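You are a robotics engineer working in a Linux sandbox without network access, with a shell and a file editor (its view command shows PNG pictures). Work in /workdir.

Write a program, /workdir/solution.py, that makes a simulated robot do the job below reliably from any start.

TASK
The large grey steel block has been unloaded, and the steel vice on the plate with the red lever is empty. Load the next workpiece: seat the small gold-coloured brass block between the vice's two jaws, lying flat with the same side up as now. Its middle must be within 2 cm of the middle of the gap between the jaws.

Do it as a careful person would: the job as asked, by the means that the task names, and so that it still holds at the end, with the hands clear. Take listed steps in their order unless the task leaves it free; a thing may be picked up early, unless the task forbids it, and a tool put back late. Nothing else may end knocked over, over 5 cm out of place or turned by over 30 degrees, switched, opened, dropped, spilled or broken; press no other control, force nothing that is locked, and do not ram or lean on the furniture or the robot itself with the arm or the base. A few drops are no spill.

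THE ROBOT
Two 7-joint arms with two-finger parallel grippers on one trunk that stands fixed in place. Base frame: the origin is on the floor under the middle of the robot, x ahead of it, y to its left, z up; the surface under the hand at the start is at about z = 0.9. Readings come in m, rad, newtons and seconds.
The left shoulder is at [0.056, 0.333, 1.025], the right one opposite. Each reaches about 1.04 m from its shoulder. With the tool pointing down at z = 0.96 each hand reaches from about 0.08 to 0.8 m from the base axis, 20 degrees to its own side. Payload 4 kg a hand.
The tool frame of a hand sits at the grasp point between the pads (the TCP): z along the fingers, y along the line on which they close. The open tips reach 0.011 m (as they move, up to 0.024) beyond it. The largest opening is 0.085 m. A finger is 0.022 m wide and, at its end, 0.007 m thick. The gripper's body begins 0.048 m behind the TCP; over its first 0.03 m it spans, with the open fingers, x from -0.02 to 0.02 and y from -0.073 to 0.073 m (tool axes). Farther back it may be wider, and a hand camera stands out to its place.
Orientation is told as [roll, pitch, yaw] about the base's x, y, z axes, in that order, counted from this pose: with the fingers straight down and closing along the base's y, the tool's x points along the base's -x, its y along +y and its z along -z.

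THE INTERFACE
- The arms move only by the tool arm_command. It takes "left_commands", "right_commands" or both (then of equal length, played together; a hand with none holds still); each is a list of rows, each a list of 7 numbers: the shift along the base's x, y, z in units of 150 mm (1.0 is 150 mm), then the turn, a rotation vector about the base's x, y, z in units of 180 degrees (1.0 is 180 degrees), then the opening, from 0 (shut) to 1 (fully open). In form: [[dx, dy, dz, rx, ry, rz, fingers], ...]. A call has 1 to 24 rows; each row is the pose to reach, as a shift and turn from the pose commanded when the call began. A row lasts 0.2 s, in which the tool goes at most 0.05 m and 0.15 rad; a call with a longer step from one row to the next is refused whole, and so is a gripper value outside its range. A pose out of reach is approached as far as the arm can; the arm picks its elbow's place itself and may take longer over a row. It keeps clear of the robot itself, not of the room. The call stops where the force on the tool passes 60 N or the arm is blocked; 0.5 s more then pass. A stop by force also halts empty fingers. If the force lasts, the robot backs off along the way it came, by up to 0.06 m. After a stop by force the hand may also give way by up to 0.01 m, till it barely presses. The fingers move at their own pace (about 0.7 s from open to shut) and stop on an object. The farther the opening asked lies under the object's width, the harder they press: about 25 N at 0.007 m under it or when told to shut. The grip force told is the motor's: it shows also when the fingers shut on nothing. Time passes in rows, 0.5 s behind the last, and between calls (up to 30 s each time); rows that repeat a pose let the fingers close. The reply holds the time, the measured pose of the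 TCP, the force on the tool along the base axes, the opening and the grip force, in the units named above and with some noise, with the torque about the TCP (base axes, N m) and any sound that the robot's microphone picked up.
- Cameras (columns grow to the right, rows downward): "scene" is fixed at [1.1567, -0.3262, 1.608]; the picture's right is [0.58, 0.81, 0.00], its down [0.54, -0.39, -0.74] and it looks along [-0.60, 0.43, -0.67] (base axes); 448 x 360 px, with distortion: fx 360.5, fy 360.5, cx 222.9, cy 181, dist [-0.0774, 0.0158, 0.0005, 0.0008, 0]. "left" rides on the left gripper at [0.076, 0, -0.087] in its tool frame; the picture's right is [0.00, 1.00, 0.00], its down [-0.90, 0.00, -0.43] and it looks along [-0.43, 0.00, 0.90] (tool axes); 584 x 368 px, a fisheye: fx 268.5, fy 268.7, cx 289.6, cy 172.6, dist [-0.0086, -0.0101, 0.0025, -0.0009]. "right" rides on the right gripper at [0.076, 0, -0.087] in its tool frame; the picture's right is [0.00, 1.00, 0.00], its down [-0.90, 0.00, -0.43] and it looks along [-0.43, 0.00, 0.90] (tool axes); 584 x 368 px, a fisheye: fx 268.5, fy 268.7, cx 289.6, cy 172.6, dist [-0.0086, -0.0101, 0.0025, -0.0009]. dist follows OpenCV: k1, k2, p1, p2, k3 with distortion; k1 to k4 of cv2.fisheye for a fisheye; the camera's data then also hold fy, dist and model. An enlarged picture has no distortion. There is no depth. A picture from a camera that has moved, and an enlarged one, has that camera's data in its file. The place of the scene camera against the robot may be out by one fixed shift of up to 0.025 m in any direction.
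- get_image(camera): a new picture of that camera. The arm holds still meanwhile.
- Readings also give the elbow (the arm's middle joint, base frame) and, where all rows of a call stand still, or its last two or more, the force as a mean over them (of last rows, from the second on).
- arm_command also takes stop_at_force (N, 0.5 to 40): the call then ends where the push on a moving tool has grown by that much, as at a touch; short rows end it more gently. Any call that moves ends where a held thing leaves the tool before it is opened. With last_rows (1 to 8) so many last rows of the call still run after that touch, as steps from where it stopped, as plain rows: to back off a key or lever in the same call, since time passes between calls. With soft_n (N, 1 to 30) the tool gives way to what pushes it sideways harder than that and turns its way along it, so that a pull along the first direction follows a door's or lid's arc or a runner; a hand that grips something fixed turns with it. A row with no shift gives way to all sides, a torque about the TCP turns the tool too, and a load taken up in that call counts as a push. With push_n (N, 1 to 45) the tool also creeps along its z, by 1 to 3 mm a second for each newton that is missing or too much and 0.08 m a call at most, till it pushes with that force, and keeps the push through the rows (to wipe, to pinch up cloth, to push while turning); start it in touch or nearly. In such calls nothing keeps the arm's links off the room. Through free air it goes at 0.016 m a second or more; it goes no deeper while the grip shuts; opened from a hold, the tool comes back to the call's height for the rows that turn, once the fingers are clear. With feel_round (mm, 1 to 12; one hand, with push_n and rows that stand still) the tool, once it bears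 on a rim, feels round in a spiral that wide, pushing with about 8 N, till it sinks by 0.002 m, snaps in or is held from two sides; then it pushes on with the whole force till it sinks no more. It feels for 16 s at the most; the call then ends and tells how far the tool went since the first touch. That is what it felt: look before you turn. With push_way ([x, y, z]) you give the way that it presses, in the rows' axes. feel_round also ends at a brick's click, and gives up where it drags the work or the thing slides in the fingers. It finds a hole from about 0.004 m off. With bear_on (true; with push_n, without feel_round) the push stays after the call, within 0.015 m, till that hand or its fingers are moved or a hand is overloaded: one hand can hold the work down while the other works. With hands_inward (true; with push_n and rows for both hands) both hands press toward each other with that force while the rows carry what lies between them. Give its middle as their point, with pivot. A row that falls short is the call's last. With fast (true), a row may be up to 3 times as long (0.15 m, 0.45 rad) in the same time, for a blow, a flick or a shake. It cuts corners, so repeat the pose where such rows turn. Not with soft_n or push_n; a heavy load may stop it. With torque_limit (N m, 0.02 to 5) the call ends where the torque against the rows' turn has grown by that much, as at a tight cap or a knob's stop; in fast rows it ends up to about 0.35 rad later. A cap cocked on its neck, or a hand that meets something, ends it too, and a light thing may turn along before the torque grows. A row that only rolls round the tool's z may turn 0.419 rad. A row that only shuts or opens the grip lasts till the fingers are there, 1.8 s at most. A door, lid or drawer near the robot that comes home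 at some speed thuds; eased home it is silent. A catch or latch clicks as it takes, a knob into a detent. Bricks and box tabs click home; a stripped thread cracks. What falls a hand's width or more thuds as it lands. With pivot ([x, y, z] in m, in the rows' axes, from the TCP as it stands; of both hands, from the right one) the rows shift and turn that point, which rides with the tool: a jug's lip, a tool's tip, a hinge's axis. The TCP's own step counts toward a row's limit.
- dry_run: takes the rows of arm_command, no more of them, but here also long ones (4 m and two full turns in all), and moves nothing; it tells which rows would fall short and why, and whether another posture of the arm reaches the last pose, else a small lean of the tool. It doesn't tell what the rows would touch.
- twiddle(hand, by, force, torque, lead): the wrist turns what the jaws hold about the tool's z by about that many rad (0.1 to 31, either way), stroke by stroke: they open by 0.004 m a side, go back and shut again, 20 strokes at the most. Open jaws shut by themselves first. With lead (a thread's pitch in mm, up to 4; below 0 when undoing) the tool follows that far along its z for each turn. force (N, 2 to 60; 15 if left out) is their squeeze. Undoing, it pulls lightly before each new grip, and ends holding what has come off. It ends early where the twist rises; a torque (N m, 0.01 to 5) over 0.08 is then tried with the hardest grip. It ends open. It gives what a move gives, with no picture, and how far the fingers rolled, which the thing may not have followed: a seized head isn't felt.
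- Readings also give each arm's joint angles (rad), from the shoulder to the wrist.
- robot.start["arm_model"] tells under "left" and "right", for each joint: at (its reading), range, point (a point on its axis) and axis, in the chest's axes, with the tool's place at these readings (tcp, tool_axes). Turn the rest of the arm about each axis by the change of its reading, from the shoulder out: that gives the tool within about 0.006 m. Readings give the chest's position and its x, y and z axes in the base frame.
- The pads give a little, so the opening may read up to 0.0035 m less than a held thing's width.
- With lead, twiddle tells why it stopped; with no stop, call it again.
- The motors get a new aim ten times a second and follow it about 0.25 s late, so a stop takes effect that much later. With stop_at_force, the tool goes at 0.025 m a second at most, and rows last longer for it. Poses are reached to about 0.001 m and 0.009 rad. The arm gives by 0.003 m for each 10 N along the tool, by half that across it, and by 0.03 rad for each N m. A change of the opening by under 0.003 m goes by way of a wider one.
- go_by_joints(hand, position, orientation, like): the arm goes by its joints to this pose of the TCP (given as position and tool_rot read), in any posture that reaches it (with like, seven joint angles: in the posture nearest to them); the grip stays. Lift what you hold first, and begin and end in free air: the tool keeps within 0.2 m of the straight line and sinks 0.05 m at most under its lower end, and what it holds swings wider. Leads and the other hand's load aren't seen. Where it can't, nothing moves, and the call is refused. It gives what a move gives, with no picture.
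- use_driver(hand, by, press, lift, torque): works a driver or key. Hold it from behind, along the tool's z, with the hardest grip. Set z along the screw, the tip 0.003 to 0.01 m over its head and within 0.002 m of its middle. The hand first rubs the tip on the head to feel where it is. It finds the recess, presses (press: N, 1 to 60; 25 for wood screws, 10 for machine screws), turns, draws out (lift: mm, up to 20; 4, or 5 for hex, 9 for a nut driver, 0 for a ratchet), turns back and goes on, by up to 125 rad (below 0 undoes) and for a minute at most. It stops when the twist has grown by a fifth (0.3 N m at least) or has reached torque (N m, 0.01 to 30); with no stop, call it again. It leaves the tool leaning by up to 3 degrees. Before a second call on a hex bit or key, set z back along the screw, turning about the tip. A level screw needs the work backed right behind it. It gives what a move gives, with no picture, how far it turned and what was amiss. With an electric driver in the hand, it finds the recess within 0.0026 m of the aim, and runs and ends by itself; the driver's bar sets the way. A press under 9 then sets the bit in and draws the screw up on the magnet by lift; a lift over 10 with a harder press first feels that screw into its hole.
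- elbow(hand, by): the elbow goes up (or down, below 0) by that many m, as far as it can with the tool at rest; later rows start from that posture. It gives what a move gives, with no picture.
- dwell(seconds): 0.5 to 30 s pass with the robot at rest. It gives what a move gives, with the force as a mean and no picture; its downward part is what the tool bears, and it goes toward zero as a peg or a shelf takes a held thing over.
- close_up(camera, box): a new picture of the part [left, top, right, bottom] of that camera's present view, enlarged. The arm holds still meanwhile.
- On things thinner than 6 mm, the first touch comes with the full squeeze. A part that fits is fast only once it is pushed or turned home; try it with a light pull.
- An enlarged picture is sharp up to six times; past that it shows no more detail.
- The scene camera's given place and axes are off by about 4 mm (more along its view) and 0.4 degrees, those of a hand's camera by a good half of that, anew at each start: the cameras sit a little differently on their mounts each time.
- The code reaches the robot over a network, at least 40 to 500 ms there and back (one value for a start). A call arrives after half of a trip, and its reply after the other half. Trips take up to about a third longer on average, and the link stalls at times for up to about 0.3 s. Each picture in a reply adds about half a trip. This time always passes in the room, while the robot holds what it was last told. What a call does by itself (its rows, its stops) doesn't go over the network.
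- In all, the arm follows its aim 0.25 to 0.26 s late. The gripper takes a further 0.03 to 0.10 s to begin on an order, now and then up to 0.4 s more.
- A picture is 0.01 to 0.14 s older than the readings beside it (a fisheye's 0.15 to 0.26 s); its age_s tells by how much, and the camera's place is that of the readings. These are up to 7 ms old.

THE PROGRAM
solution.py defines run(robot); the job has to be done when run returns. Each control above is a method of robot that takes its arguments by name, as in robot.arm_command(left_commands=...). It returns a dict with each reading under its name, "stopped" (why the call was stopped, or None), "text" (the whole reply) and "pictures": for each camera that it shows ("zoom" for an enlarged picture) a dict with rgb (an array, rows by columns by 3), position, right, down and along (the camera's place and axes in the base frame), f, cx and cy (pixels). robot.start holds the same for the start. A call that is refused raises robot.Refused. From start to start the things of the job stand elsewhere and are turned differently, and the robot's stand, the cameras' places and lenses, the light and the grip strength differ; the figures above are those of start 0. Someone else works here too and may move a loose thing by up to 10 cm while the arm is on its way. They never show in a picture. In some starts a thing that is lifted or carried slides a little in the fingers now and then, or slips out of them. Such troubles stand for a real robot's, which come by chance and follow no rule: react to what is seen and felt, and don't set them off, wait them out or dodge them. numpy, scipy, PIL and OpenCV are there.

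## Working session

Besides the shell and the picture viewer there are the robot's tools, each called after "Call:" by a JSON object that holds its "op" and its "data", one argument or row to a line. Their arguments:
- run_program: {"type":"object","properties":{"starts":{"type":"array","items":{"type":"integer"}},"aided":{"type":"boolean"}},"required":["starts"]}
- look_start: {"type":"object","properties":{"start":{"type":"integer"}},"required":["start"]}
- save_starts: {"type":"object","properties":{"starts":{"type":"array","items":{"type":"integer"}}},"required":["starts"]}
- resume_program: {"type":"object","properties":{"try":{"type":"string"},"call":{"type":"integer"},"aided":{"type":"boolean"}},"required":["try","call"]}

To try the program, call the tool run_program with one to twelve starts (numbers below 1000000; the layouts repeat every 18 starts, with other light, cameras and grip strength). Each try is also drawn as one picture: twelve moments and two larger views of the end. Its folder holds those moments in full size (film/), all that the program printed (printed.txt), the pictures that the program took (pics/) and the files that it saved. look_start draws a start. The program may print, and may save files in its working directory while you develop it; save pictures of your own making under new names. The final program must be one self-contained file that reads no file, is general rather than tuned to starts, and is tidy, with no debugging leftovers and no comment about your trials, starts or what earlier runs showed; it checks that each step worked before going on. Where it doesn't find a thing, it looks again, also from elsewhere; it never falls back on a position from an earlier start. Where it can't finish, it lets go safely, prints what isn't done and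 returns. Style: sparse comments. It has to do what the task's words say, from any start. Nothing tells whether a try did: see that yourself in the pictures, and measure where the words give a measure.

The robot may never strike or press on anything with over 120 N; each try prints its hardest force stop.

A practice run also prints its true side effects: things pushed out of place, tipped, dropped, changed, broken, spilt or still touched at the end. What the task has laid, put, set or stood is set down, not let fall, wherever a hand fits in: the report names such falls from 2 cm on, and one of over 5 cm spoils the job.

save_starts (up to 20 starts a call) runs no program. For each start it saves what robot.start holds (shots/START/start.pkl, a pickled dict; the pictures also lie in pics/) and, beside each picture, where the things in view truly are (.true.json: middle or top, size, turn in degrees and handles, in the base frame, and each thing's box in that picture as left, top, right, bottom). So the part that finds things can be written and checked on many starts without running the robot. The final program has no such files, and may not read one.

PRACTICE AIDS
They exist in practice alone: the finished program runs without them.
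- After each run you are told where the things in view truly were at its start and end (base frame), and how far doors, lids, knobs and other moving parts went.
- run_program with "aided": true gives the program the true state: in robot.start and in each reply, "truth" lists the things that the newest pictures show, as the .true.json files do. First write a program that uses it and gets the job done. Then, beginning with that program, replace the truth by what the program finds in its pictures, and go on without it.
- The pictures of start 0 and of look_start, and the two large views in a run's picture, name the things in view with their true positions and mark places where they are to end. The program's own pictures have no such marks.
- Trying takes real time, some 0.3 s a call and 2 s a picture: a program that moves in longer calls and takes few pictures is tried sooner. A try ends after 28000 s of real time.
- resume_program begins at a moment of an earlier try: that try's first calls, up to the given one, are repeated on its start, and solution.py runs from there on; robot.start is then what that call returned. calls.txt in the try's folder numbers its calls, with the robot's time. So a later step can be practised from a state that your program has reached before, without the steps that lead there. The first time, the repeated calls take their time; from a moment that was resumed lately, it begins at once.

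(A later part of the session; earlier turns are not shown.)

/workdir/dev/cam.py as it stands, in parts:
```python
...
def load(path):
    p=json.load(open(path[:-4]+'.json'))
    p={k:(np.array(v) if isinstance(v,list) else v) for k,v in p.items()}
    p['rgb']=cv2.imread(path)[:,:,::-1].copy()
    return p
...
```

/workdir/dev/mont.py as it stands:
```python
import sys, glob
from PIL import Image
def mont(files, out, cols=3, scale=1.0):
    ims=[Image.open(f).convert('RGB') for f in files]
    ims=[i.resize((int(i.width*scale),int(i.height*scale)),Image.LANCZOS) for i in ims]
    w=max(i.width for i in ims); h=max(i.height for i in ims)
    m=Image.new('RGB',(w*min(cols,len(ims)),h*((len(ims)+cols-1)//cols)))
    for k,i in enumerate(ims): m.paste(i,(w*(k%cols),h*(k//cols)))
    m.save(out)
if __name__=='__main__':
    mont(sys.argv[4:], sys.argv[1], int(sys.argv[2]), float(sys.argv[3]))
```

```bash
cd /workdir; cut -c1-230 runs/005_start16/printed.txt
```

```text
right move [ 0.33 -0.35  1.22] err [-0.0003  0.0003  0.0006] 0.0 q [ 0.915 -0.152  0.805  1.391  0.113  1.854  3.06 ] elbow [ 0.0301 -0.3816  1.4394] F [-0.1  0.5 -0.1] w 0.0853 None
left move [0.5  0.12 1.2 ] err [ 0.0001 -0.0001 -0.0006] 0.002 q [ 0.358  0.489 -0.204  0.726  0.105  1.934  1.244] elbow [0.2466 0.2667 1.395 ] F [-0.2 -0.1 -0.1] w 0.0851 None
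left move [0.5   0.12  1.199] err [-0.0003  0.      0.0004] 0.004 q [ 0.384  0.483 -0.133  0.73   0.061  1.932  0.866] elbow [0.2426 0.2632 1.3988] F [ 0.2  0.2 -0.2] w 0.0851 None
left move [ 0.718 -0.044  1.135] err [ 0.      0.0005 -0.0008] 0.006 q [-0.005  0.824 -0.49   0.897 -0.642  1.009  1.314] elbow [0.3685 0.3377 1.3135] F [ 0.4  0.  -0.5] w 0.0851 None
left move [ 0.718 -0.044  0.995] err [-0.0003  0.0003  0.0015] 0.002 q [-0.063  0.956 -0.559  1.138 -0.728  0.768  1.614] elbow [0.3995 0.3576 1.2725] F [0.1 0.1 0.7] w 0.0851 None
   T [0.718, -0.044, 0.915] -77.0 0 [0.9, 0.93] [ 0.7177 -0.0437  0.9965]
left move [ 0.718 -0.044  0.955] err [-0.0001 -0.0009  0.0004] 0.001 q [-0.077  1.019 -0.586  1.169 -0.737  0.709  1.691] elbow [0.4166 0.3616 1.247 ] F [ 0.  -0.1 -0.1] w 0.0851 None
left move [ 0.718 -0.044  0.923] err [-0.0003  0.0001 -0.0008] 0.0 q [-0.089  1.073 -0.609  1.189 -0.742  0.665  1.754] elbow [0.4252 0.3682 1.2271] F [ 0.   0.1 -1.1] w 0.0851 None
left move [ 0.718 -0.044  0.923] err [0.0005 0.     0.0004] 0.001 q [-0.087  1.073 -0.606  1.185 -0.74   0.668  1.751] elbow [0.4269 0.3665 1.2288] F [ 0.4  0.3 -0.3] w 0.0851 None
fingers 0 0.0514 35.9 [-1.1 -0.4  0.7] None
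   T [0.718, -0.044, 0.915] -77.0 0 [0.9, 0.93] [ 0.7182 -0.0441  0.9235]
left move [ 0.718 -0.044  1.074] err [ 0.0005  0.0001 -0.0005] 0.002 q [-0.026  0.869 -0.503  1.021 -0.695  0.902  1.454] elbow [0.3791 0.3452 1.2989] F [-0.2 -0.1 -6.7] w 0.0514 None
   T [0.719, -0.044, 1.065] -77.0 0 [1.049, 1.08] [ 0.7187 -0.044   1.073 ]
left move [0.749 0.052 1.072] err [-0.0001  0.0004 -0.0009] 0.005 q [ 0.379  0.517 -0.042  1.611 -1.166 -0.086  1.143] elbow [0.256  0.2566 1.3928] F [ 0.2 -0.2 -7.7] w 0.0514 None
   T [0.749, 0.053, 1.063] -20.0 0 [1.048, 1.078] [0.7486 0.0525 1.0711]
left move [0.9   0.    1.062] err [ 0.0003 -0.0008 -0.0045] 0.006 q [ 0.67   0.967  0.749  0.922 -1.089  0.45   0.571] elbow [0.3369 0.1161 1.2592] F [ 0.5  0.2 -7.9] w 0.0509 None
   T [0.9, -0.001, 1.05] -19.0 0 [1.035, 1.066] [ 9.0030e-01 -8.0000e-04  1.0575e+00]
left move [0.9   0.    1.044] err [0.0001 0.0008 0.0051] 0.004 q [ 0.661  0.965  0.714  0.946 -1.105  0.415  0.611] elbow [0.3366 0.1217 1.261 ] F [ 0.5 -0.3 -7.9] w 0.0509 None
   T [0.901, 0.001, 1.04] -19.0 0 [1.025, 1.055] [9.0040e-01 1.0000e-03 1.0486e+00]
left move [0.899 0.    1.045] err [-0.0004  0.0007 -0.0002] 0.002 q [ 0.661  0.963  0.7    0.96  -1.112  0.4    0.627] elbow [0.3366 0.1217 1.261 ] F [-0.4 -0.1 -7.6] w 0.0509 None
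   T [0.899, 0.001, 1.036] -19.0 0 [1.021, 1.051] [8.9900e-01 7.0000e-04 1.0444e+00]
left move [8.990e-01 1.000e-03 1.024e+00] err [-0.0001 -0.0008  0.0111] 0.0 q [ 0.656  0.969  0.674  0.972 -1.121  0.375  0.651] elbow [0.3415 0.1229 1.2612] F [ 0.3  0.8 -6.8] w 0.0509 stopped in row 8 (left hand): the force on t
   T [0.899, 0.0, 1.027] -19.0 0 [1.012, 1.042] [ 8.9890e-01 -1.0000e-04  1.0355e+00]
du 0 u -0.0010075136177135232 [-0.2, -0.3, -6.6]
fingers 0.8 0.0682 0.0 [0.  0.4 0.6] None
   T [0.899, -0.001, 1.027] -19.0 0 [1.012, 1.042] [8.9910e-01 2.0000e-04 1.0363e+00]
fingers 0 0.0506 35.8 [-1.7 -0.1 -0.1] None
left move [0.899 0.    1.048] err [ 0.0004 -0.0004  0.0018] 0.004 q [ 0.654  0.958  0.689  0.953 -1.1    0.403  0.623] elbow [0.3415 0.1223 1.2665] F [-0.3 -0.2 -8. ] w 0.0506 None
   T [0.9, -0.001, 1.041] -20.0 0 [1.026, 1.056] [ 8.9930e-01 -4.0000e-04  1.0497e+00]
left move [0.9   0.    1.045] err [ 0.0004  0.0008 -0.0025] 0.005 q [ 0.654  0.967  0.688  0.956 -1.101  0.391  0.621] elbow [0.3407 0.1214 1.2626] F [ 0.1 -0.2 -7. ] w 0.0506 None
   T [0.901, 0.001, 1.033] -19.0 0 [1.018, 1.048] [9.0080e-01 1.0000e-03 1.0422e+00]
left move [ 0.901 -0.     1.045] err [-0.001  -0.0003  0.0008] 0.003 q [ 0.653  0.963  0.686  0.949 -1.098  0.403  0.623] elbow [0.3421 0.1241 1.2624] F [-0.4  0.8 -7.7] w 0.0506 None
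   T [0.9, -0.001, 1.037] -20.0 0 [1.022, 1.052] [ 8.999e-01 -7.000e-04  1.046e+00]
left move [ 9.000e-01 -1.000e-03  1.026e+00] err [0.0004 0.0002 0.0097] 0.006 q [ 0.641  0.965  0.644  0.969 -1.115  0.365  0.668] elbow [0.3432 0.1267 1.2627] F [-0.5  0.7 -2.3] w 0.0506 stopped in row 10 (left hand): the force o
   T [0.901, -0.001, 1.027] -20.0 0 [1.012, 1.042] [ 9.0030e-01 -5.0000e-04  1.0357e+00]
du 0.0012 u 0.0004464396499083422 [-1.0, 0.6, -4.2]
fingers 0.8 0.0684 0.1 [-0.4  0.3  0.1] None
   T [0.901, -0.001, 1.027] -20.0 0 [1.012, 1.042] [ 9.007e-01 -1.000e-03  1.035e+00]
fingers 0 0.0512 35.6 [-1.1 -0.3  0.1] None
left move [ 9.010e-01 -1.000e-03  1.047e+00] err [0.0003 0.0005 0.0012] 0.003 q [ 0.648  0.962  0.682  0.942 -1.084  0.405  0.613] elbow [0.3401 0.1264 1.2615] F [-0.5 -0.2 -7.2] w 0.0512 None
   T [0.901, -0.001, 1.04] -20.0 0 [1.025, 1.055] [ 9.009e-01 -4.000e-04  1.048e+00]
left move [ 0.902 -0.     1.044] err [-0.0006 -0.0009 -0.0004] 0.005 q [ 0.656  0.97   0.691  0.941 -1.079  0.4    0.593] elbow [0.3417 0.1232 1.2568] F [-0.4  0.8 -7.8] w 0.0512 None
   T [0.902, -0.001, 1.036] -19.0 0 [1.021, 1.051] [ 0.9016 -0.0011  1.0436]
left move [ 9.020e-01 -1.000e-03  1.044e+00] err [ 0.0003 -0.0003 -0.0001] 0.005 q [ 0.646  0.97   0.682  0.935 -1.08   0.407  0.607] elbow [0.3442 0.1247 1.2599] F [-0.8 -0.3 -6.9] w 0.0512 None
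   T [0.903, -0.001, 1.036] -20.0 0 [1.021, 1.051] [ 0.9022 -0.0012  1.0435]
left move [ 9.020e-01 -1.000e-03  1.024e+00] err [0.0002 0.     0.0139] 0.01 q [ 0.641  0.969  0.648  0.955 -1.096  0.37   0.642] elbow [0.3438 0.1231 1.2612] F [ 1.8 -0.4 -3.5] w 0.0512 stopped in row 7 (left hand): the force on 
   T [0.903, -0.001, 1.03] -20.0 0 [1.015, 1.045] [ 0.9024 -0.0012  1.0374]
du 0.0024 u 0.0026599263667869085 [0.8, -1.2, -4.3]
fingers 0.8 0.0682 0.0 [ 0.1  0.1 -0.1] None
   T [0.908, -0.003, 1.015] -19.0 38 [0.985, 1.046] [ 9.0180e-01 -1.0000e-03  1.0358e+00]
left move [0.861 0.013 1.061] err [0.0001 0.0003 0.0003] 0.001 q [ 0.661  0.827  0.581  1.143 -1.098  0.318  0.749] elbow [0.3105 0.1413 1.3077] F [-0.3 -0.7  0.1] w 0.0682 None
   T [0.908, -0.003, 1.015] -19.0 38 [0.985, 1.046] [0.8611 0.0137 1.0612]
left move [0.719 0.063 1.111] err [-0.0013  0.0002  0.0013] 0.001 q [ 0.688  0.41   0.393  1.66  -1.091  0.101  0.958] elbow [0.1938 0.2296 1.4125] F [-0.2 -1.1 -0.4] w 0.0682 None
   T [0.908, -0.003, 1.015] -19.0 38 [0.985, 1.046] [0.718  0.0627 1.1125]
```

```bash
cd /workdir; ls runs/005_start16/pics/*zoom.png; python3 dev/mont.py /tmp/m.png 3 1 $(ls runs/005_start16/pics/*zoom.png | sed -n '1,2p;6,7p') $(ls runs/005_start16/pics/*left.png | sed -n '2,3p')
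```

```text
runs/005_start16/pics/026_zoom.png
runs/005_start16/pics/031_zoom.png
runs/005_start16/pics/042_zoom.png
runs/005_start16/pics/047_zoom.png
runs/005_start16/pics/058_zoom.png
runs/005_start16/pics/063_zoom.png
runs/005_start16/pics/068_zoom.png
```

View /tmp/m.png

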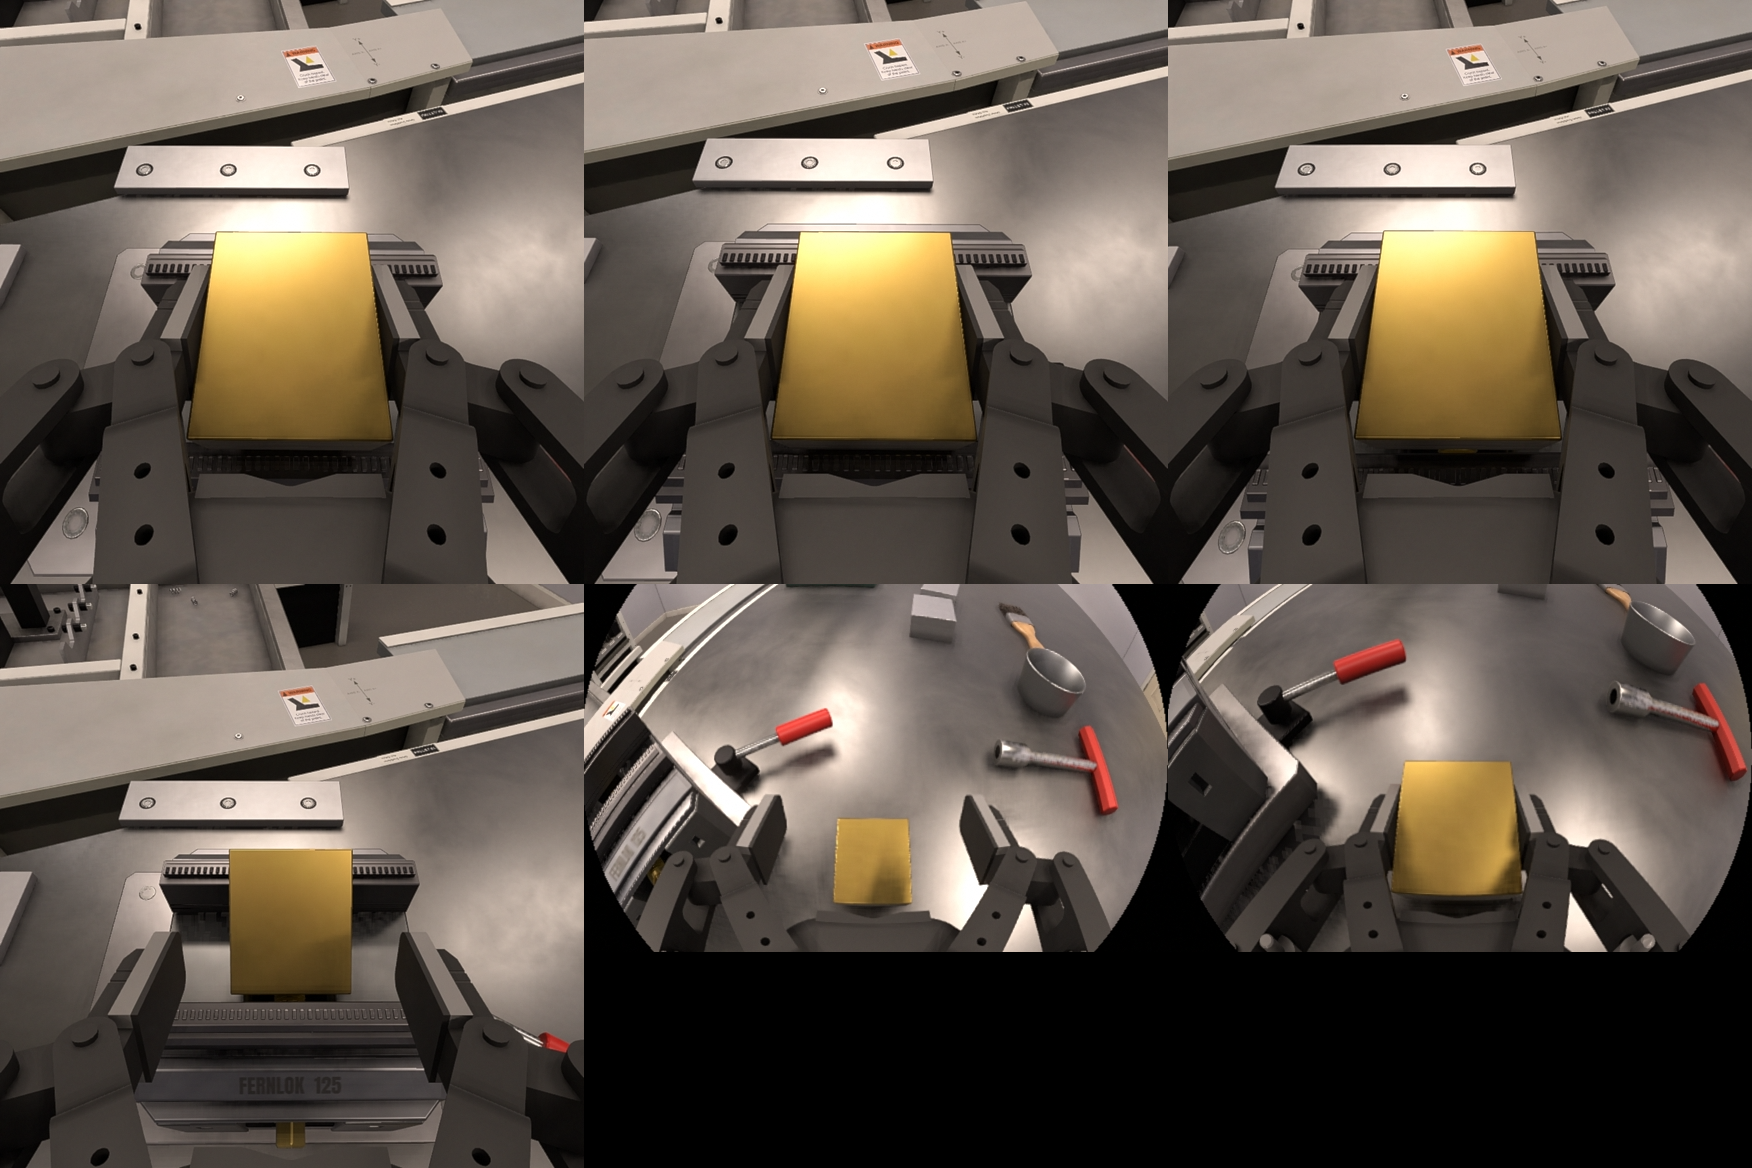

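```bash
cd /workdir; cat > dev/motion.py <<'EOF'
import itertools
from collections import namedtuple

import cv2
import numpy as np
from scipy.optimize import least_squares
from scipy.spatial.transform import Rotation

BENCH = 0.9
UP = np.array([0.0, 0.0, 1.0])
BRASS = np.array([0.060, 0.050, 0.030])
STEEL = np.array([0.178, 0.065, 0.166])
SEAT_HEIGHT = 0.112

Box = namedtuple('Box', 'x y yaw length width top')


def wrap(angle):
    return (angle + np.pi) % (2 * np.pi) - np.pi


def heading(angle):
    angle = np.asarray(angle, float)
    return np.stack([np.cos(angle), np.sin(angle), np.zeros_like(angle)], -1)


def tool_axes(azimuth, tilt):
    ahead, tilt = heading(azimuth), np.asarray(tilt, float)[..., None]
    z = np.sin(tilt) * ahead - np.cos(tilt) * UP
    x = np.cos(tilt) * ahead + np.sin(tilt) * UP
    return np.stack([x, np.cross(z, x), z], -1)


def raised(pose, by):
    return pose + [0, 0, by, 0, 0]


def line(start, end, turn=(0.0, 1.0), count=12):
    share = np.linspace(0, 1, count)[:, None]
    turned = np.clip((share - turn[0]) / (turn[1] - turn[0]), 0, 1)
    return start + (end - start) * np.hstack([share] * 3 + [turned] * 2)


def ramp(value, good, bad):
    return np.maximum(0.0, (value - good) / (bad - good)) ** 2


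class Arm:
    def __init__(self, robot, side):
        self.robot, self.side = robot, side
        self.sign = 1 if side == 'left' else -1
        model = robot.start['arm_model'][side]
        shoulder, elbow, wrist = np.array(model['point'])[[1, 3, 5]]
        self.shoulder = shoulder + robot.start['chest position']
        self.upper, self.fore, self.hand = np.linalg.norm(
            [elbow - shoulder, wrist - elbow, model['tcp'] - wrist], axis=1)
        self.opening = 1.0
        self.read(robot.start)

    def read(self, reply):
        side = self.side
        self.reply = reply
        self.position = np.array(reply[side + '_position'])
        self.axes = Rotation.from_euler('xyz', reply[side + '_tool_rot']).as_matrix() * [-1, 1, -1]
        self.joints = np.array(reply[side + '_joint angles'])
        self.width = reply[side + '_grip_width']
        self.force = np.array(reply[side + '_contact_force'])
        azimuth = np.arctan2(-self.axes[0, 1], self.axes[1, 1]) + np.pi
        azimuth = self.unwound(self.position, azimuth)
        self.pose = np.array([*self.position, azimuth, np.arctan2(self.axes[2, 0], -self.axes[2, 2])])
        return reply['stopped'] is None

    def bearing(self, point):
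        away = np.asarray(point)[..., :2] - self.shoulder[:2]
        return np.arctan2(away[..., 1], away[..., 0])

    def unwound(self, point, azimuth):
        return self.bearing(point) + wrap(azimuth - self.bearing(point))

    def row(self, position, axes):
        turn = Rotation.from_matrix(axes @ self.axes.T).as_rotvec()
        return [*((position - self.position) / 0.15), *(turn / np.pi), self.opening]

    def command(self, rows, **options):
        ok = self.read(self.robot.arm_command(**{self.side + '_commands': rows}, **options))
        log('   cmd', len(rows), np.round(self.pose, 4), 'q', self.joints, 'elbow', self.reply[self.side + '_elbow'], 'F', self.force, 'w', self.width, self.reply['stopped'])
        for l in self.reply['text'].split('\n'):
            if 'leant' in l or 'short' in l or 'heard' in l or 'sound' in l: log('   TEXT', l)
        return ok

    def follow(self, path, step=0.035, **options):
        path = np.vstack([self.pose, path])
        moves = np.diff(path, axis=0)
        effort = np.maximum(np.linalg.norm(moves[:, :3], axis=1), 0.3 * np.linalg.norm(moves[:, 3:], axis=1))
        along = np.concatenate([[0], np.cumsum(effort + 1e-9)])
        calls = int(np.ceil(along[-1] / (18 * step)))
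        for call in range(calls):
            count = int(np.ceil(along[-1] / calls / step))
            pace = np.cumsum([1] if count == 1 else [0.3, 0.7] + [1] * (count - 2) + [0.7, 0.3])
            marks = (call + pace / pace[-1]) * along[-1] / calls
            poses = np.column_stack([np.interp(marks, along, column) for column in path.T])
            rows = [self.row(pose[:3], tool_axes(*pose[3:])) for pose in poses]
            if not self.command(rows + rows[-1:] * 2, **options):
                return False
        return True

    def shift(self, by):
        count = int(np.ceil(np.linalg.norm(by) / 0.035 + 1e-9))
        return self.command([[*(np.array(by) * (k + 1) / count / 0.15), 0, 0, 0, self.opening] for k in range(count)])

    def settle(self, pose, within=0.001):
        for _ in range(5):
            if np.linalg.norm(pose[:3] - self.position) < within and np.abs(pose[3:] - self.pose[3:]).max() < 0.012:
                break
            if not self.follow([pose], step=0.015):
                return False
        return True

    def swing_to(self, pose):
        axes = tool_axes(*pose[3:])
        like = [float(-self.sign * self.bearing(pose)), 0.4, 0.0, 1.3, 0.0, 1.0, 0.0]
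        angles = Rotation.from_matrix(axes * [-1, 1, -1]).as_euler('xyz')
        ok = self.read(self.robot.go_by_joints(
            hand=self.side, position=pose[:3].tolist(), orientation=angles.tolist(), like=like))
        log('   swing', np.round(self.pose, 4), 'q', self.joints, self.reply['stopped'])
        return ok

    def grip(self, gap):
        self.opening = min(1.0, gap / 0.085)
        return self.command([[0, 0, 0, 0, 0, 0, self.opening]])

    def look(self):
        reply = self.robot.get_image(camera=self.side)
        self.read(reply)
        return reply['pictures'][self.side]


class Planner:
    def __init__(self, arm):
        self.arm = arm
        self.boxes = [Box(0, 0, 0, 0.1, 0.1, 2.0), Box(0.15, -0.48 * arm.sign, 0, 0.45, 0.36, 2.0)]
        self.vice = []
        self.clutter = None

    def balls(self, poses, gap):
        arm, half = self.arm, gap / 2
        hand = np.array([
            [0, half + 0.004, 0.003, 0.012], [0, -half - 0.004, 0.003, 0.012],
            [0, half + 0.012, -0.03, 0.016], [0, -half - 0.012, -0.03, 0.016],
            [0, half / 2 + 0.033, -0.063, 0.021], [0, -half / 2 - 0.033, -0.063, 0.021],
            [0, 0, -0.075, 0.028], [0, 0, -0.115, 0.042], [0.08, 0, -0.105, 0.035], [0.05, 0, -0.165, 0.045],
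            [0, 0, -0.16, 0.048], [0, 0, -0.21, 0.05], [0, 0, -0.26, 0.055]])
        axes = tool_axes(poses[:, 3], poses[:, 4])
        wrist = poses[:, :3] - arm.hand * axes[:, :, 2]
        span = wrist - arm.shoulder
        reach = np.linalg.norm(span, axis=1, keepdims=True)
        out = span / reach
        side = UP - out * out[:, 2:]
        along = np.minimum((arm.upper ** 2 - arm.fore ** 2 + reach ** 2) / (2 * reach), arm.upper)
        elbow = arm.shoulder + along * out + np.sqrt(arm.upper ** 2 - along ** 2) * side / np.linalg.norm(
            side, axis=1, keepdims=True)
        share = np.linspace(0, 1, 7)[:, None]
        centres = np.concatenate([
            poses[:, None, :3] + np.einsum('nij,kj->nki', axes, hand[:, :3]),
            wrist[:, None] + share * (elbow - wrist)[:, None],
            arm.shoulder + (0.3 + 0.7 * share) * (elbow - arm.shoulder)[:, None]], 1)
        radii = np.concatenate([hand[:, 3], [0.06] * 7, [0.07] * 7])
        bend = np.arccos(np.clip(np.sum((wrist - elbow) * axes[:, :, 2], 1) / arm.fore, -1, 1))
        return centres, radii, reach[:, 0], bend, arm.bearing(wrist)

    def cost(self, poses, gap=0.085, loaded=False, at_vice=False):
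        poses = np.atleast_2d(poses)
        centres, radii, reach, bend, bearing = self.balls(poses, gap)
        if loaded:
            centres = np.concatenate([centres, poses[:, None, :3] + 0.015 * UP], 1)
            radii = np.append(radii, 0.04)
        room = np.full(centres.shape[:2], 1.0)
        for box in self.boxes + ([] if at_vice else self.vice):
            away = centres - [box.x, box.y, box.top]
            out = np.stack([np.abs(away @ heading(box.yaw)) - box.length / 2,
                            np.abs(away @ heading(box.yaw + np.pi / 2)) - box.width / 2, away[..., 2]], -1)
            room = np.minimum(room, np.linalg.norm(np.maximum(out, 0), axis=-1) - radii)
        room[:, 13:27] -= 0.012
        swing = np.abs(poses[:, 3] - bearing)
        cost = (ramp(room.min(1), 0.045, 0.008) + ramp(reach, 0.68, 0.722) + ramp(reach, 0.38, 0.29)
                + ramp(bend, 1.7, 2.0) + ramp(swing, 1.7, 2.7) + ramp(swing * np.sin(poses[:, 4]), 0.2, 1.3))
        if self.clutter is not None:
            low = np.sqrt(np.maximum(0, radii ** 2 - np.maximum(0, centres[..., 2] - BENCH - 0.045) ** 2))
            free = np.where(low > 0, self.clutter(centres) - low, 1.0).min(1)
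            cost += 0.6 * np.minimum(1.5, ramp(free, 0.025, 0.0))
        return cost

    def route(self, start, end, gap=0.085, loaded=False, lifts=(0.0, 0.04, 0.08, 0.12, 0.16, 0.2)):
        best = (np.inf, None)
        for lift, turn in itertools.product(lifts, ((0, 1), (0.4, 1), (0, 0.6))):
            first, last = start.copy(), end.copy()
            height = min(start[2], end[2]) + lift
            first[2], last[2] = max(start[2], height), max(end[2], height)
            path = np.vstack([line(start, first, count=4), line(first, last, turn, 21), line(last, end, count=4)])
            cost = self.cost(path, gap, loaded).max() + (4 if loaded else 0.5) * lift + 0.02 * (turn != (0, 1))
            if cost < best[0]:
                best = (cost, path)
        return best

    def grasp(self, x, y, azimuth, tilt, floor=BENCH):
        height = 0.021 * np.cos(tilt) + 0.011 * np.sin(tilt) + 0.003
        point = np.array([x, y, floor + height]) - 0.004 * np.sin(tilt) * heading(azimuth)
        return np.array([*point, self.arm.unwound(point, azimuth), tilt])

    def grasp_cost(self, grasps, width):
        grasps = np.atleast_2d(grasps)
        return np.maximum(self.cost(grasps, width + SPARE), self.cost(raised(grasps, HOVER), width + SPARE))

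    def loading_tilt(self, seat, azimuth):
        tilts = np.radians(np.arange(48, 70, 1.0))
        costs = [self.cost([self.grasp(*seat[:2], azimuth, tilt, seat[2] + lift) for lift in (0, CLEAR)],
                           at_vice=True).max() + 0.02 * np.degrees(tilt - tilts[0]) for tilt in tilts]
        return tilts[np.argmin(costs)]

    def loading_grasp(self, block, tilt, gate):
        grasps = [self.grasp(block[0], block[1], block[2] + turn, tilt) for turn in (0, np.pi)]
        costs = self.grasp_cost(grasps, BRASS[1])
        grasp = grasps[np.argmin(costs)]
        path = line(raised(grasp, CARRY), gate)
        return max(costs.min(), self.cost(path, BRASS[1], True).max()), grasp

    def transfer(self, block, seat, azimuth, tilt, gate):
        spots = []
        for back, aside, turn in itertools.product(
                np.arange(0.17, 0.36, 0.03), np.arange(-0.16, 0.09, 0.04), (-0.25, 0, 0.25, 0.5)):
            spot = seat - back * heading(azimuth) + aside * self.arm.sign * heading(azimuth + np.pi / 2)
            spot[2] = azimuth + turn * self.arm.sign
            spots.append((min(self.loading_grasp(spot, tilt, gate)[0], 1.5), spot))
        options = []
        for quarter, lean in itertools.product(range(4), np.radians([0, 12, 24, 36, 48])):
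            width = BRASS[1 - quarter % 2]
            pick = self.grasp(block[0], block[1], block[2] + quarter * np.pi / 2, lean)
            first = self.grasp_cost(pick, width)[0]
            for half in (0, np.pi):
                puts = [self.grasp(x, y, yaw + half + quarter * np.pi / 2, lean) for _, (x, y, yaw) in spots]
                for (later, _), put, second in zip(spots, puts, self.grasp_cost(puts, width)):
                    extra = 0.03 * abs(put[3] - pick[3]) + 0.1 * abs(lean - 0.4)
                    options.append((first + second + later + extra, first, second, later, pick, put, width))
        options.sort(key=lambda option: option[0])
        best = None
        for total, first, second, later, pick, put, width in options[:40]:
            way = self.route(raised(pick, CARRY), raised(put, CARRY), width, True, (0.0, 0.02, 0.045))[0]
            total += max(0.0, way - max(first, second))
            if best is None or total < best[0]:
                best = (total, max(first, second, way), pick, put, width, later)
        return best[1:]


SPARE = 0.024
HOVER = 0.06
CARRY = 0.018
CLEAR = 0.02


def vice_boxes(seat, azimuth):
    parts = [(0.0, 0.0, 0.10, 0.125, 0.003), (0.0, 0.0, 0.18, 0.125, -0.02), (0.013, 0.02, 0.18, 0.21, -0.082),
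             (-0.02, -0.14, 0.08, 0.14, -0.055)]
    return [Box(*(seat + u * heading(azimuth) + w * heading(azimuth + np.pi / 2))[:2], azimuth, length, width, seat[2] + top)
            for u, w, length, width, top in parts]
EOF
cat > dev/plantest.py <<'EOF'
import pickle, json, time, sys
exec(open('/workdir/dev/motion.py').read())
log=print
class Rb: pass
np.set_printoptions(precision=3,suppress=True,linewidth=200)
for s in range(18):
    rb=Rb(); rb.start=pickle.load(open(f'/workdir/shots/{s}/start.pkl','rb'))
    th={}
    for c in ['scene','left','right']:
        for t in json.load(open(f'/workdir/shots/{s}/pics/000_{c}.true.json'))['things']: th[t['name']]=t
    arm=Arm(rb,'left'); P=Planner(arm)
    st=th['large grey steel block']; P.boxes.append(Box(*st['centre'][:2],np.radians(st['yaw']),.178,.065,1.066))
    seat=np.array(th['vice jaws']['top']); az=np.radians(-19); P.vice=vice_boxes(seat,az)
    b=th['brass blank']; block=np.array([*b['centre'][:2],np.radians(b['yaw'])])
    t0=time.time()
    tilt=P.loading_tilt(seat,az)
    gate=raised(P.grasp(*(seat-0.165*heading(az))[:2],az,tilt),CARRY)
    c,g=P.loading_grasp(block,tilt,gate)
    r=P.transfer(block,seat,az,tilt,gate)
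    d=lambda p: np.r_[p[:2],np.degrees(p[3:]).round()]
    print(s,'tilt',np.degrees(tilt).round(),'gate %.2f'%P.cost(gate,.05,True)[0],'direct %.2f'%c,'transfer %.2f later %.2f'%(r[0],r[4]),d(r[1]),d(r[2]),r[3],'%.1fs'%(time.time()-t0))
EOF
python3 dev/plantest.py
```

```text
0 tilt 62.0 gate 0.03 direct 10.38 transfer 0.03 later 0.03 [  0.364   0.138 -39.     12.   ] [  0.651  -0.016 -33.     12.   ] 0.05 0.7s
1 tilt 65.0 gate 0.07 direct 1.69 transfer 0.14 later 0.07 [ 0.573  0.085 48.    24.   ] [ 0.746  0.027 -5.    24.   ] 0.05 0.7s
2 tilt 51.0 gate 0.03 direct 1.27 transfer 0.01 later 0.03 [  0.622   0.014 -36.     12.   ] [  0.641   0.098 -95.     12.   ] 0.06 0.7s
3 tilt 56.0 gate 0.03 direct 1.33 transfer 0.00 later 0.04 [ 0.478 -0.065 20.    12.   ] [ 0.682  0.075 -5.    12.   ] 0.05 0.7s
4 tilt 56.0 gate 0.03 direct 1.82 transfer 0.00 later 0.04 [ 0.405 -0.037 -3.    12.   ] [ 0.682  0.075 -5.    12.   ] 0.05 0.7s
5 tilt 56.0 gate 0.03 direct 5.47 transfer 0.00 later 0.03 [  0.275   0.019 -13.     12.   ] [  0.586  -0.019 -19.     12.   ] 0.05 0.7s
6 tilt 56.0 gate 0.03 direct 1.27 transfer 0.00 later 0.03 [  0.475   0.082 -99.     12.   ] [  0.643  -0.038 -33.     12.   ] 0.05 0.7s
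7 tilt 56.0 gate 0.03 direct 10.48 transfer 0.00 later 0.03 [  0.482   0.178 -23.     12.   ] [  0.656  -0.    -19.     12.   ] 0.05 0.7s
8 tilt 61.0 gate 0.03 direct 2.17 transfer 0.04 later 0.03 [ 0.434 -0.041  2.    24.   ] [ 0.764  0.081 -5.    24.   ] 0.05 0.8s
9 tilt 51.0 gate 0.03 direct 2.72 transfer 0.00 later 0.03 [  0.36    0.001 -98.     12.   ] [  0.684   0.04  -33.     12.   ] 0.05 0.7s
10 tilt 56.0 gate 0.03 direct 1.38 transfer 0.01 later 0.03 [  0.272  -0.072 -42.     12.   ] [   0.587   -0.018 -109.      12.   ] 0.06 0.7s
11 tilt 51.0 gate 0.03 direct 3.71 transfer 0.00 later 0.03 [ 0.297 -0.064 -2.    12.   ] [ 0.695  0.163 -5.    12.   ] 0.05 0.7s
12 tilt 56.0 gate 0.03 direct 1.38 transfer 0.00 later 0.03 [  0.363  -0.082 -43.     24.   ] [  0.67   -0.047 -33.     24.   ] 0.05 0.7s
13 tilt 64.0 gate 0.03 direct 2.15 transfer 0.01 later 0.11 [   0.562    0.079 -112.      12.   ] [  0.623  -0.057 -19.     12.   ] 0.05 0.7s
14 tilt 52.0 gate 0.03 direct 5.30 transfer 0.23 later 0.03 [  0.312   0.186 -82.      0.   ] [  0.613   0.107 -95.      0.   ] 0.06 0.7s
15 tilt 56.0 gate 0.03 direct 4.95 transfer 0.04 later 0.03 [  0.338   0.127 -81.      0.   ] [  0.545  -0.047 -33.      0.   ] 0.05 0.7s
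16 tilt 56.0 gate 0.03 direct 0.86 transfer 0.28 later 0.17 [ 0.716 -0.045 13.    36.   ] [  0.695   0.115 -80.     36.   ] 0.06 0.7s
17 tilt 56.0 gate 0.03 direct 0.58 transfer 0.17 later 0.03 [  0.671  -0.09  -81.     36.   ] [  0.698  -0.057 -33.     36.   ] 0.05 0.7s
```

```bash
cd /workdir; cat > dev/aided.py <<'EOF'

import pickle
np.set_printoptions(precision=4, suppress=True, linewidth=220)
log = print
REC = []
TR = {}

def keep(tag, reply, cam):
    for t in reply.get('truth', []):
        TR[t['name']] = t
    REC.append((tag, reply['pictures'][cam], dict(TR), [t['name'] for t in reply.get('truth', [])]))
    b = TR['brass blank']
    log('PIC', tag, b['centre'], b['yaw'], b['tilt'], 'seen' if 'brass blank' in REC[-1][3] else 'UNSEEN')
    return reply['pictures'][cam]

def block():
    b = TR['brass blank']
    return np.array([*b['centre'][:2], np.radians(b['yaw'])])

def job(robot):
    for c in ('scene', 'left', 'right'):
        keep('start_' + c, robot.start, c)
    arm, other = Arm(robot, 'left'), Arm(robot, 'right')
    def look(tag):
        arm.look(); return keep(tag, arm.reply, 'left')
    def zoom(tag, box):
        r = robot.close_up(camera='left', box=box); arm.read(r); return keep(tag, r, 'zoom')
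    other.shift([0, 0, max(0, 1.22 - other.position[2])])
    other.swing_to(np.array([0.28, -0.55, 1.25, -2.2, 0.0]))
    arm.read(other.reply)
    arm.shift([0, 0, max(0, 1.2 - arm.position[2])])
    arm.swing_to(np.array([0.44, 0.06, 1.22, 0.0, 0.15]))
    look('survey1')
    keep('scene2', robot.get_image(camera='scene'), 'scene')
    arm.follow([[0.63, 0.04, 1.19, 0.0, 0.75]])
    look('survey2')
    P = Planner(arm)
    st = TR['large grey steel block']; P.boxes.append(Box(*st['centre'][:2], np.radians(st['yaw']), .178, .065, 1.066))
    seat = np.array(TR['vice jaws']['top']); az = np.radians(-19); P.vice = vice_boxes(seat, az)
    tilt = P.loading_tilt(seat, az)
    n = heading(az)
    gate = raised(P.grasp(*(seat - 0.16 * n)[:2], az, tilt), CARRY)
    arm.follow([P.grasp(*(seat - 0.10 * n)[:2], az, tilt, seat[2] + 0.06)])
    look('vice_far'); zoom('vice_far_zoom', [170, 40, 410, 280])
    arm.follow([P.grasp(*(seat - 0.04 * n)[:2], az, tilt, seat[2] + 0.028)])
    look('vice_near'); zoom('vice_near_zoom', [150, 70, 430, 350])
    arm.follow([P.grasp(*(seat - 0.16 * n)[:2], az, tilt, seat[2] + 0.04)])
    for attempt in range(6):
        b = block()
        c, g = P.loading_grasp(b, tilt, gate)
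        if c < 0.7:
            pick, put, width = g, None, 0.05
        else:
            c, pick, put, width, later = P.transfer(b, seat, az, tilt, gate)
        log('PLAN', round(c, 2), pick, put, width)
        arm.opening = min(1, (width + SPARE) / 0.085)
        c, path = P.route(arm.pose, raised(pick, HOVER), width + SPARE)
        log('route', round(c, 2), path[:, 2].max())
        if not arm.follow(path): return
        look('hover'); zoom('hover_zoom', [170, 80, 410, 320])
        if np.abs(block() - b).max() > 0.01:
            log('MOVED', block() - b); continue
        arm.follow([raised(pick, 0.03)])
        if not arm.follow([pick], step=0.005, stop_at_force=6): return
        look('around')
        arm.grip(0)
        zoom('gripped', [190, 140, 390, 340])
        if abs(arm.width - width) > 0.005:
            log('MISSED'); arm.grip(width + SPARE); arm.follow([raised(arm.pose, HOVER)]); look('x'); continue
        ok = arm.follow([raised(pick, CARRY)], step=0.015)
        zoom('lifted', [190, 140, 390, 340])
        if put is not None:
            c, path = P.route(raised(pick, CARRY), raised(put, CARRY), width, True, (0.0, 0.02, 0.045))
            ok = ok and arm.follow(path, step=0.025)
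            zoom('carried', [190, 140, 390, 340])
            if ok: arm.follow([raised(put, -0.008)], step=0.002, stop_at_force=5)
            arm.grip(width + SPARE)
            arm.follow([raised(arm.pose, HOVER)])
            look('released')
            continue
        top = P.grasp(*seat[:2], az, tilt, seat[2] + CLEAR)
        up = gate.copy(); up[2] = top[2]
        ok = ok and arm.follow([gate, up, top], step=0.025)
        zoom('over', [190, 140, 390, 340])
        if not ok:
            arm.grip(0.085); arm.follow([raised(arm.pose, HOVER / 2)]); look('lost'); return
        for lift in (0.008, 0.008):
            goal = arm.pose.copy(); goal[:3] += seat + (0.015 + lift) * UP - TR['brass blank']['centre']; goal[3] = az
            arm.settle(goal, 0.0006)
            zoom('above', [190, 140, 390, 340])
        arm.follow([raised(goal, -0.016)], step=0.002, stop_at_force=5)
        zoom('touch', [190, 140, 390, 340])
        arm.grip(0.07)
        zoom('let_go', [190, 140, 390, 340])
        arm.follow([P.grasp(*(seat - 0.04 * n)[:2], az, tilt, seat[2] + 0.03)], step=0.015)
        arm.grip(0.085)
        zoom('check', [150, 70, 430, 350])
        arm.follow([P.grasp(*(seat - 0.2 * n)[:2], az, tilt, seat[2] + 0.08)])
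        look('end')
        return

def run(robot):
    try:
        job(robot)
    finally:
        pickle.dump(REC, open('rec.pkl', 'wb'))
EOF
cat dev/motion.py dev/aided.py > solution.py
```

```text
(no output)
```

Call:
{"op": "run_program", "data": {
  "starts": [0,1],
  "aided": true
}}

```text
start 0: the program crashed; ended at 24 s after 5 calls; force stops 0; side effects: none; picture: runs/006_start0/film.png
truly, at the start (base frame, m): brass blank middle [0.365, 0.137, 0.915], turned -39.0 degrees; vice jaws top [0.95, 0.05, 1.012], turned -109.0 degrees; large grey steel block middle [0.38, 0.35, 0.983], turned -90.0 degrees; red T-handle vice wrench middle [0.599, -0.053, 0.912], turned -85.0 degrees; swarf curl middle [0.57, -0.172, 0.909], turned -99.0 degrees; blue shop rag middle [0.622, 0.418, 0.901]; swarf tin middle [0.59, -0.172, 0.925], turned -90.0 degrees
truly, at the end (base frame, m): brass blank middle [0.365, 0.137, 0.915], turned -39.0 degrees; vice jaws top [0.95, 0.05, 1.012], turned -109.0 degrees; red T-handle vice wrench middle [0.599, -0.053, 0.912], turned -85.0 degrees; large grey steel block middle [0.38, 0.35, 0.983], turned -90.0 degrees; swarf curl middle [0.57, -0.172, 0.909], turned -99.0 degrees; swarf tin middle [0.59, -0.172, 0.925], turned -90.0 degrees; swarf curl middle [0.583, -0.175, 0.909], turned -93.0 degrees; swarf curl middle [0.597, -0.172, 0.909], turned -87.0 degrees; swarf curl middle [0.61, -0.175, 0.909], turned -81.0 degrees
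PIC start_scene [0.365, 0.137, 0.915] -39.0 0 seen
PIC start_left [0.365, 0.137, 0.915] -39.0 0 seen
PIC start_right [0.365, 0.137, 0.915] -39.0 0 seen
   cmd 1 [ 0.3569 -0.1218  1.2208  3.1416 -0.    ] q [ 0.574  0.147 -0.042  1.136  0.007  1.857  2.527] elbow [0.1105, -0.3009, 1.4415] F [ 0.  -0.4 -0.6] w 0.085 None
   swing [ 0.2803 -0.5501  1.2502 -2.1996  0.002 ] q [ 0.243  0.035  1.105  1.182 -0.031  1.941 -1.349] None
   cmd 2 [ 0.3762  0.2617  1.1993 -3.1436 -0.001 ] q [-0.841  0.48  -1.801  1.306  0.497  1.909  2.334] elbow [0.1765, 0.4812, 1.4] F [ 0.6  0.4 -0.6] w 0.0851 None
   swing [ 0.44    0.0605  1.2205 -0.0033  0.152 ] q [ 0.77   0.316  0.157  0.929  0.042  1.778 -0.609] None
Traceback (most recent call last):
  File "solution.py", line 368, in run
    job(robot)
    ~~~^^^^^^^
  File "solution.py", line 297, in job
    look('survey1')
    ~~~~^^^^^^^^^^^
  File "solution.py", line 289, in look
    arm.look(); return keep(tag, arm.reply, 'left')
    ~~~~~~~~^^
  File "solution.py", line 134, in look
    self.read(reply)
    ~~~~~~~~~^^^^^^^
  File "solution.py", line 63, in read
    self.position = np.array(reply[side + '_position'])
                             ~~~~~^^^^^^^^^^^^^^^^^^^^
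KeyError: 'left_position'

start 1: the program crashed; ended at 26 s after 5 calls; force stops 0; side effects: none; picture: runs/006_start1/film.png
truly, at the start (base frame, m): brass blank middle [0.574, 0.086, 0.915], turned 48.0 degrees; vice jaws top [0.95, 0.0, 1.012], turned -109.0 degrees; large grey steel block middle [0.38, 0.3, 0.983], turned -90.0 degrees; blue shop rag middle [0.622, 0.368, 0.901]; red T-handle vice wrench middle [0.599, -0.068, 0.912], turned -85.0 degrees; swarf tin middle [0.59, -0.187, 0.925], turned -90.0 degrees; paint brush middle [0.58, -0.377, 0.908], turned -82.0 degrees
truly, at the end (base frame, m): brass blank middle [0.574, 0.086, 0.915], turned 48.0 degrees; vice jaws top [0.95, 0.0, 1.012], turned -109.0 degrees; large grey steel block middle [0.38, 0.3, 0.983], turned -90.0 degrees; red T-handle vice wrench middle [0.599, -0.068, 0.912], turned -85.0 degrees; swarf curl middle [0.57, -0.187, 0.909], turned -99.0 degrees; swarf tin middle [0.59, -0.187, 0.925], turned -90.0 degrees; swarf curl middle [0.583, -0.19, 0.909], turned -93.0 degrees; swarf curl middle [0.597, -0.187, 0.909], turned -87.0 degrees; swarf curl middle [0.61, -0.19, 0.909], turned -81.0 degrees
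PIC start_scene [0.574, 0.086, 0.915] 48.0 0 seen
PIC start_left [0.574, 0.086, 0.915] 48.0 0 seen
PIC start_right [0.574, 0.086, 0.915] 48.0 0 seen
   cmd 2 [ 0.3513 -0.1358  1.2201  3.1396 -0.002 ] q [ 0.497  0.115 -0.105  1.175  0.012  1.848  2.543] elbow [0.1039, -0.3119, 1.4416] F [-0.4 -0.1 -0.5] w 0.0851 None
   swing [ 0.2801 -0.5499  1.2496 -2.2006 -0.    ] q [ 0.305  0.033  1.171  1.187 -0.035  1.939 -1.346] None
   cmd 2 [ 0.4056  0.2149  1.2003 -3.1416 -0.002 ] q [-0.332  0.216 -0.873  1.196  0.169  1.799  2.651] elbow [0.1388, 0.3648, 1.4373] F [ 0.6  0.8 -0.5] w 0.0853 None
   swing [0.4406 0.06   1.2203 0.0007 0.149 ] q [ 0.77   0.319  0.161  0.922  0.038  1.784 -0.611] None
Traceback (most recent call last):
  File "solution.py", line 368, in run
    job(robot)
    ~~~^^^^^^^
  File "solution.py", line 297, in job
    look('survey1')
    ~~~~^^^^^^^^^^^
  File "solution.py", line 289, in look
    arm.look(); return keep(tag, arm.reply, 'left')
    ~~~~~~~~^^
  File "solution.py", line 134, in look
    self.read(reply)
    ~~~~~~~~~^^^^^^^
  File "solution.py", line 63, in read
    self.position = np.array(reply[side + '_position'])
                             ~~~~~^^^^^^^^^^^^^^^^^^^^
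KeyError: 'left_position'
```

```bash
cd /workdir; python3 - <<'EOF'
s=open('dev/motion.py').read()
s=s.replace("""        reply = self.robot.get_image(camera=self.side)
        self.read(reply)
        return reply['pictures'][self.side]""","""        return self.robot.get_image(camera=self.side)['pictures'][self.side]""")
s=s.replace("""    def grip(self, gap):""","""    def park(self):
        place = np.array([0.28, 0.54 * self.sign, 1.24])
        azimuth = self.pose[3] + self.bearing(place) - self.bearing(self.position)
        return self.follow([raised(self.pose, max(0.0, 1.2 - self.pose[2])), [*place, azimuth, 0.0]])

    def grip(self, gap):""")
open('dev/motion.py','w').write(s)
s=open('dev/aided.py').read()
s=s.replace("arm.look(); return keep(tag, arm.reply, 'left')","return keep(tag, robot.get_image(camera='left'), 'left')")
s=s.replace(" arm.read(r);","")
s=s.replace("""    other.shift([0, 0, max(0, 1.22 - other.position[2])])
    other.swing_to(np.array([0.28, -0.55, 1.25, -2.2, 0.0]))
""","    other.park()\n")
open('dev/aided.py','w').write(s)
EOF
cat dev/motion.py dev/aided.py > solution.py
```

```text
(no output)
```

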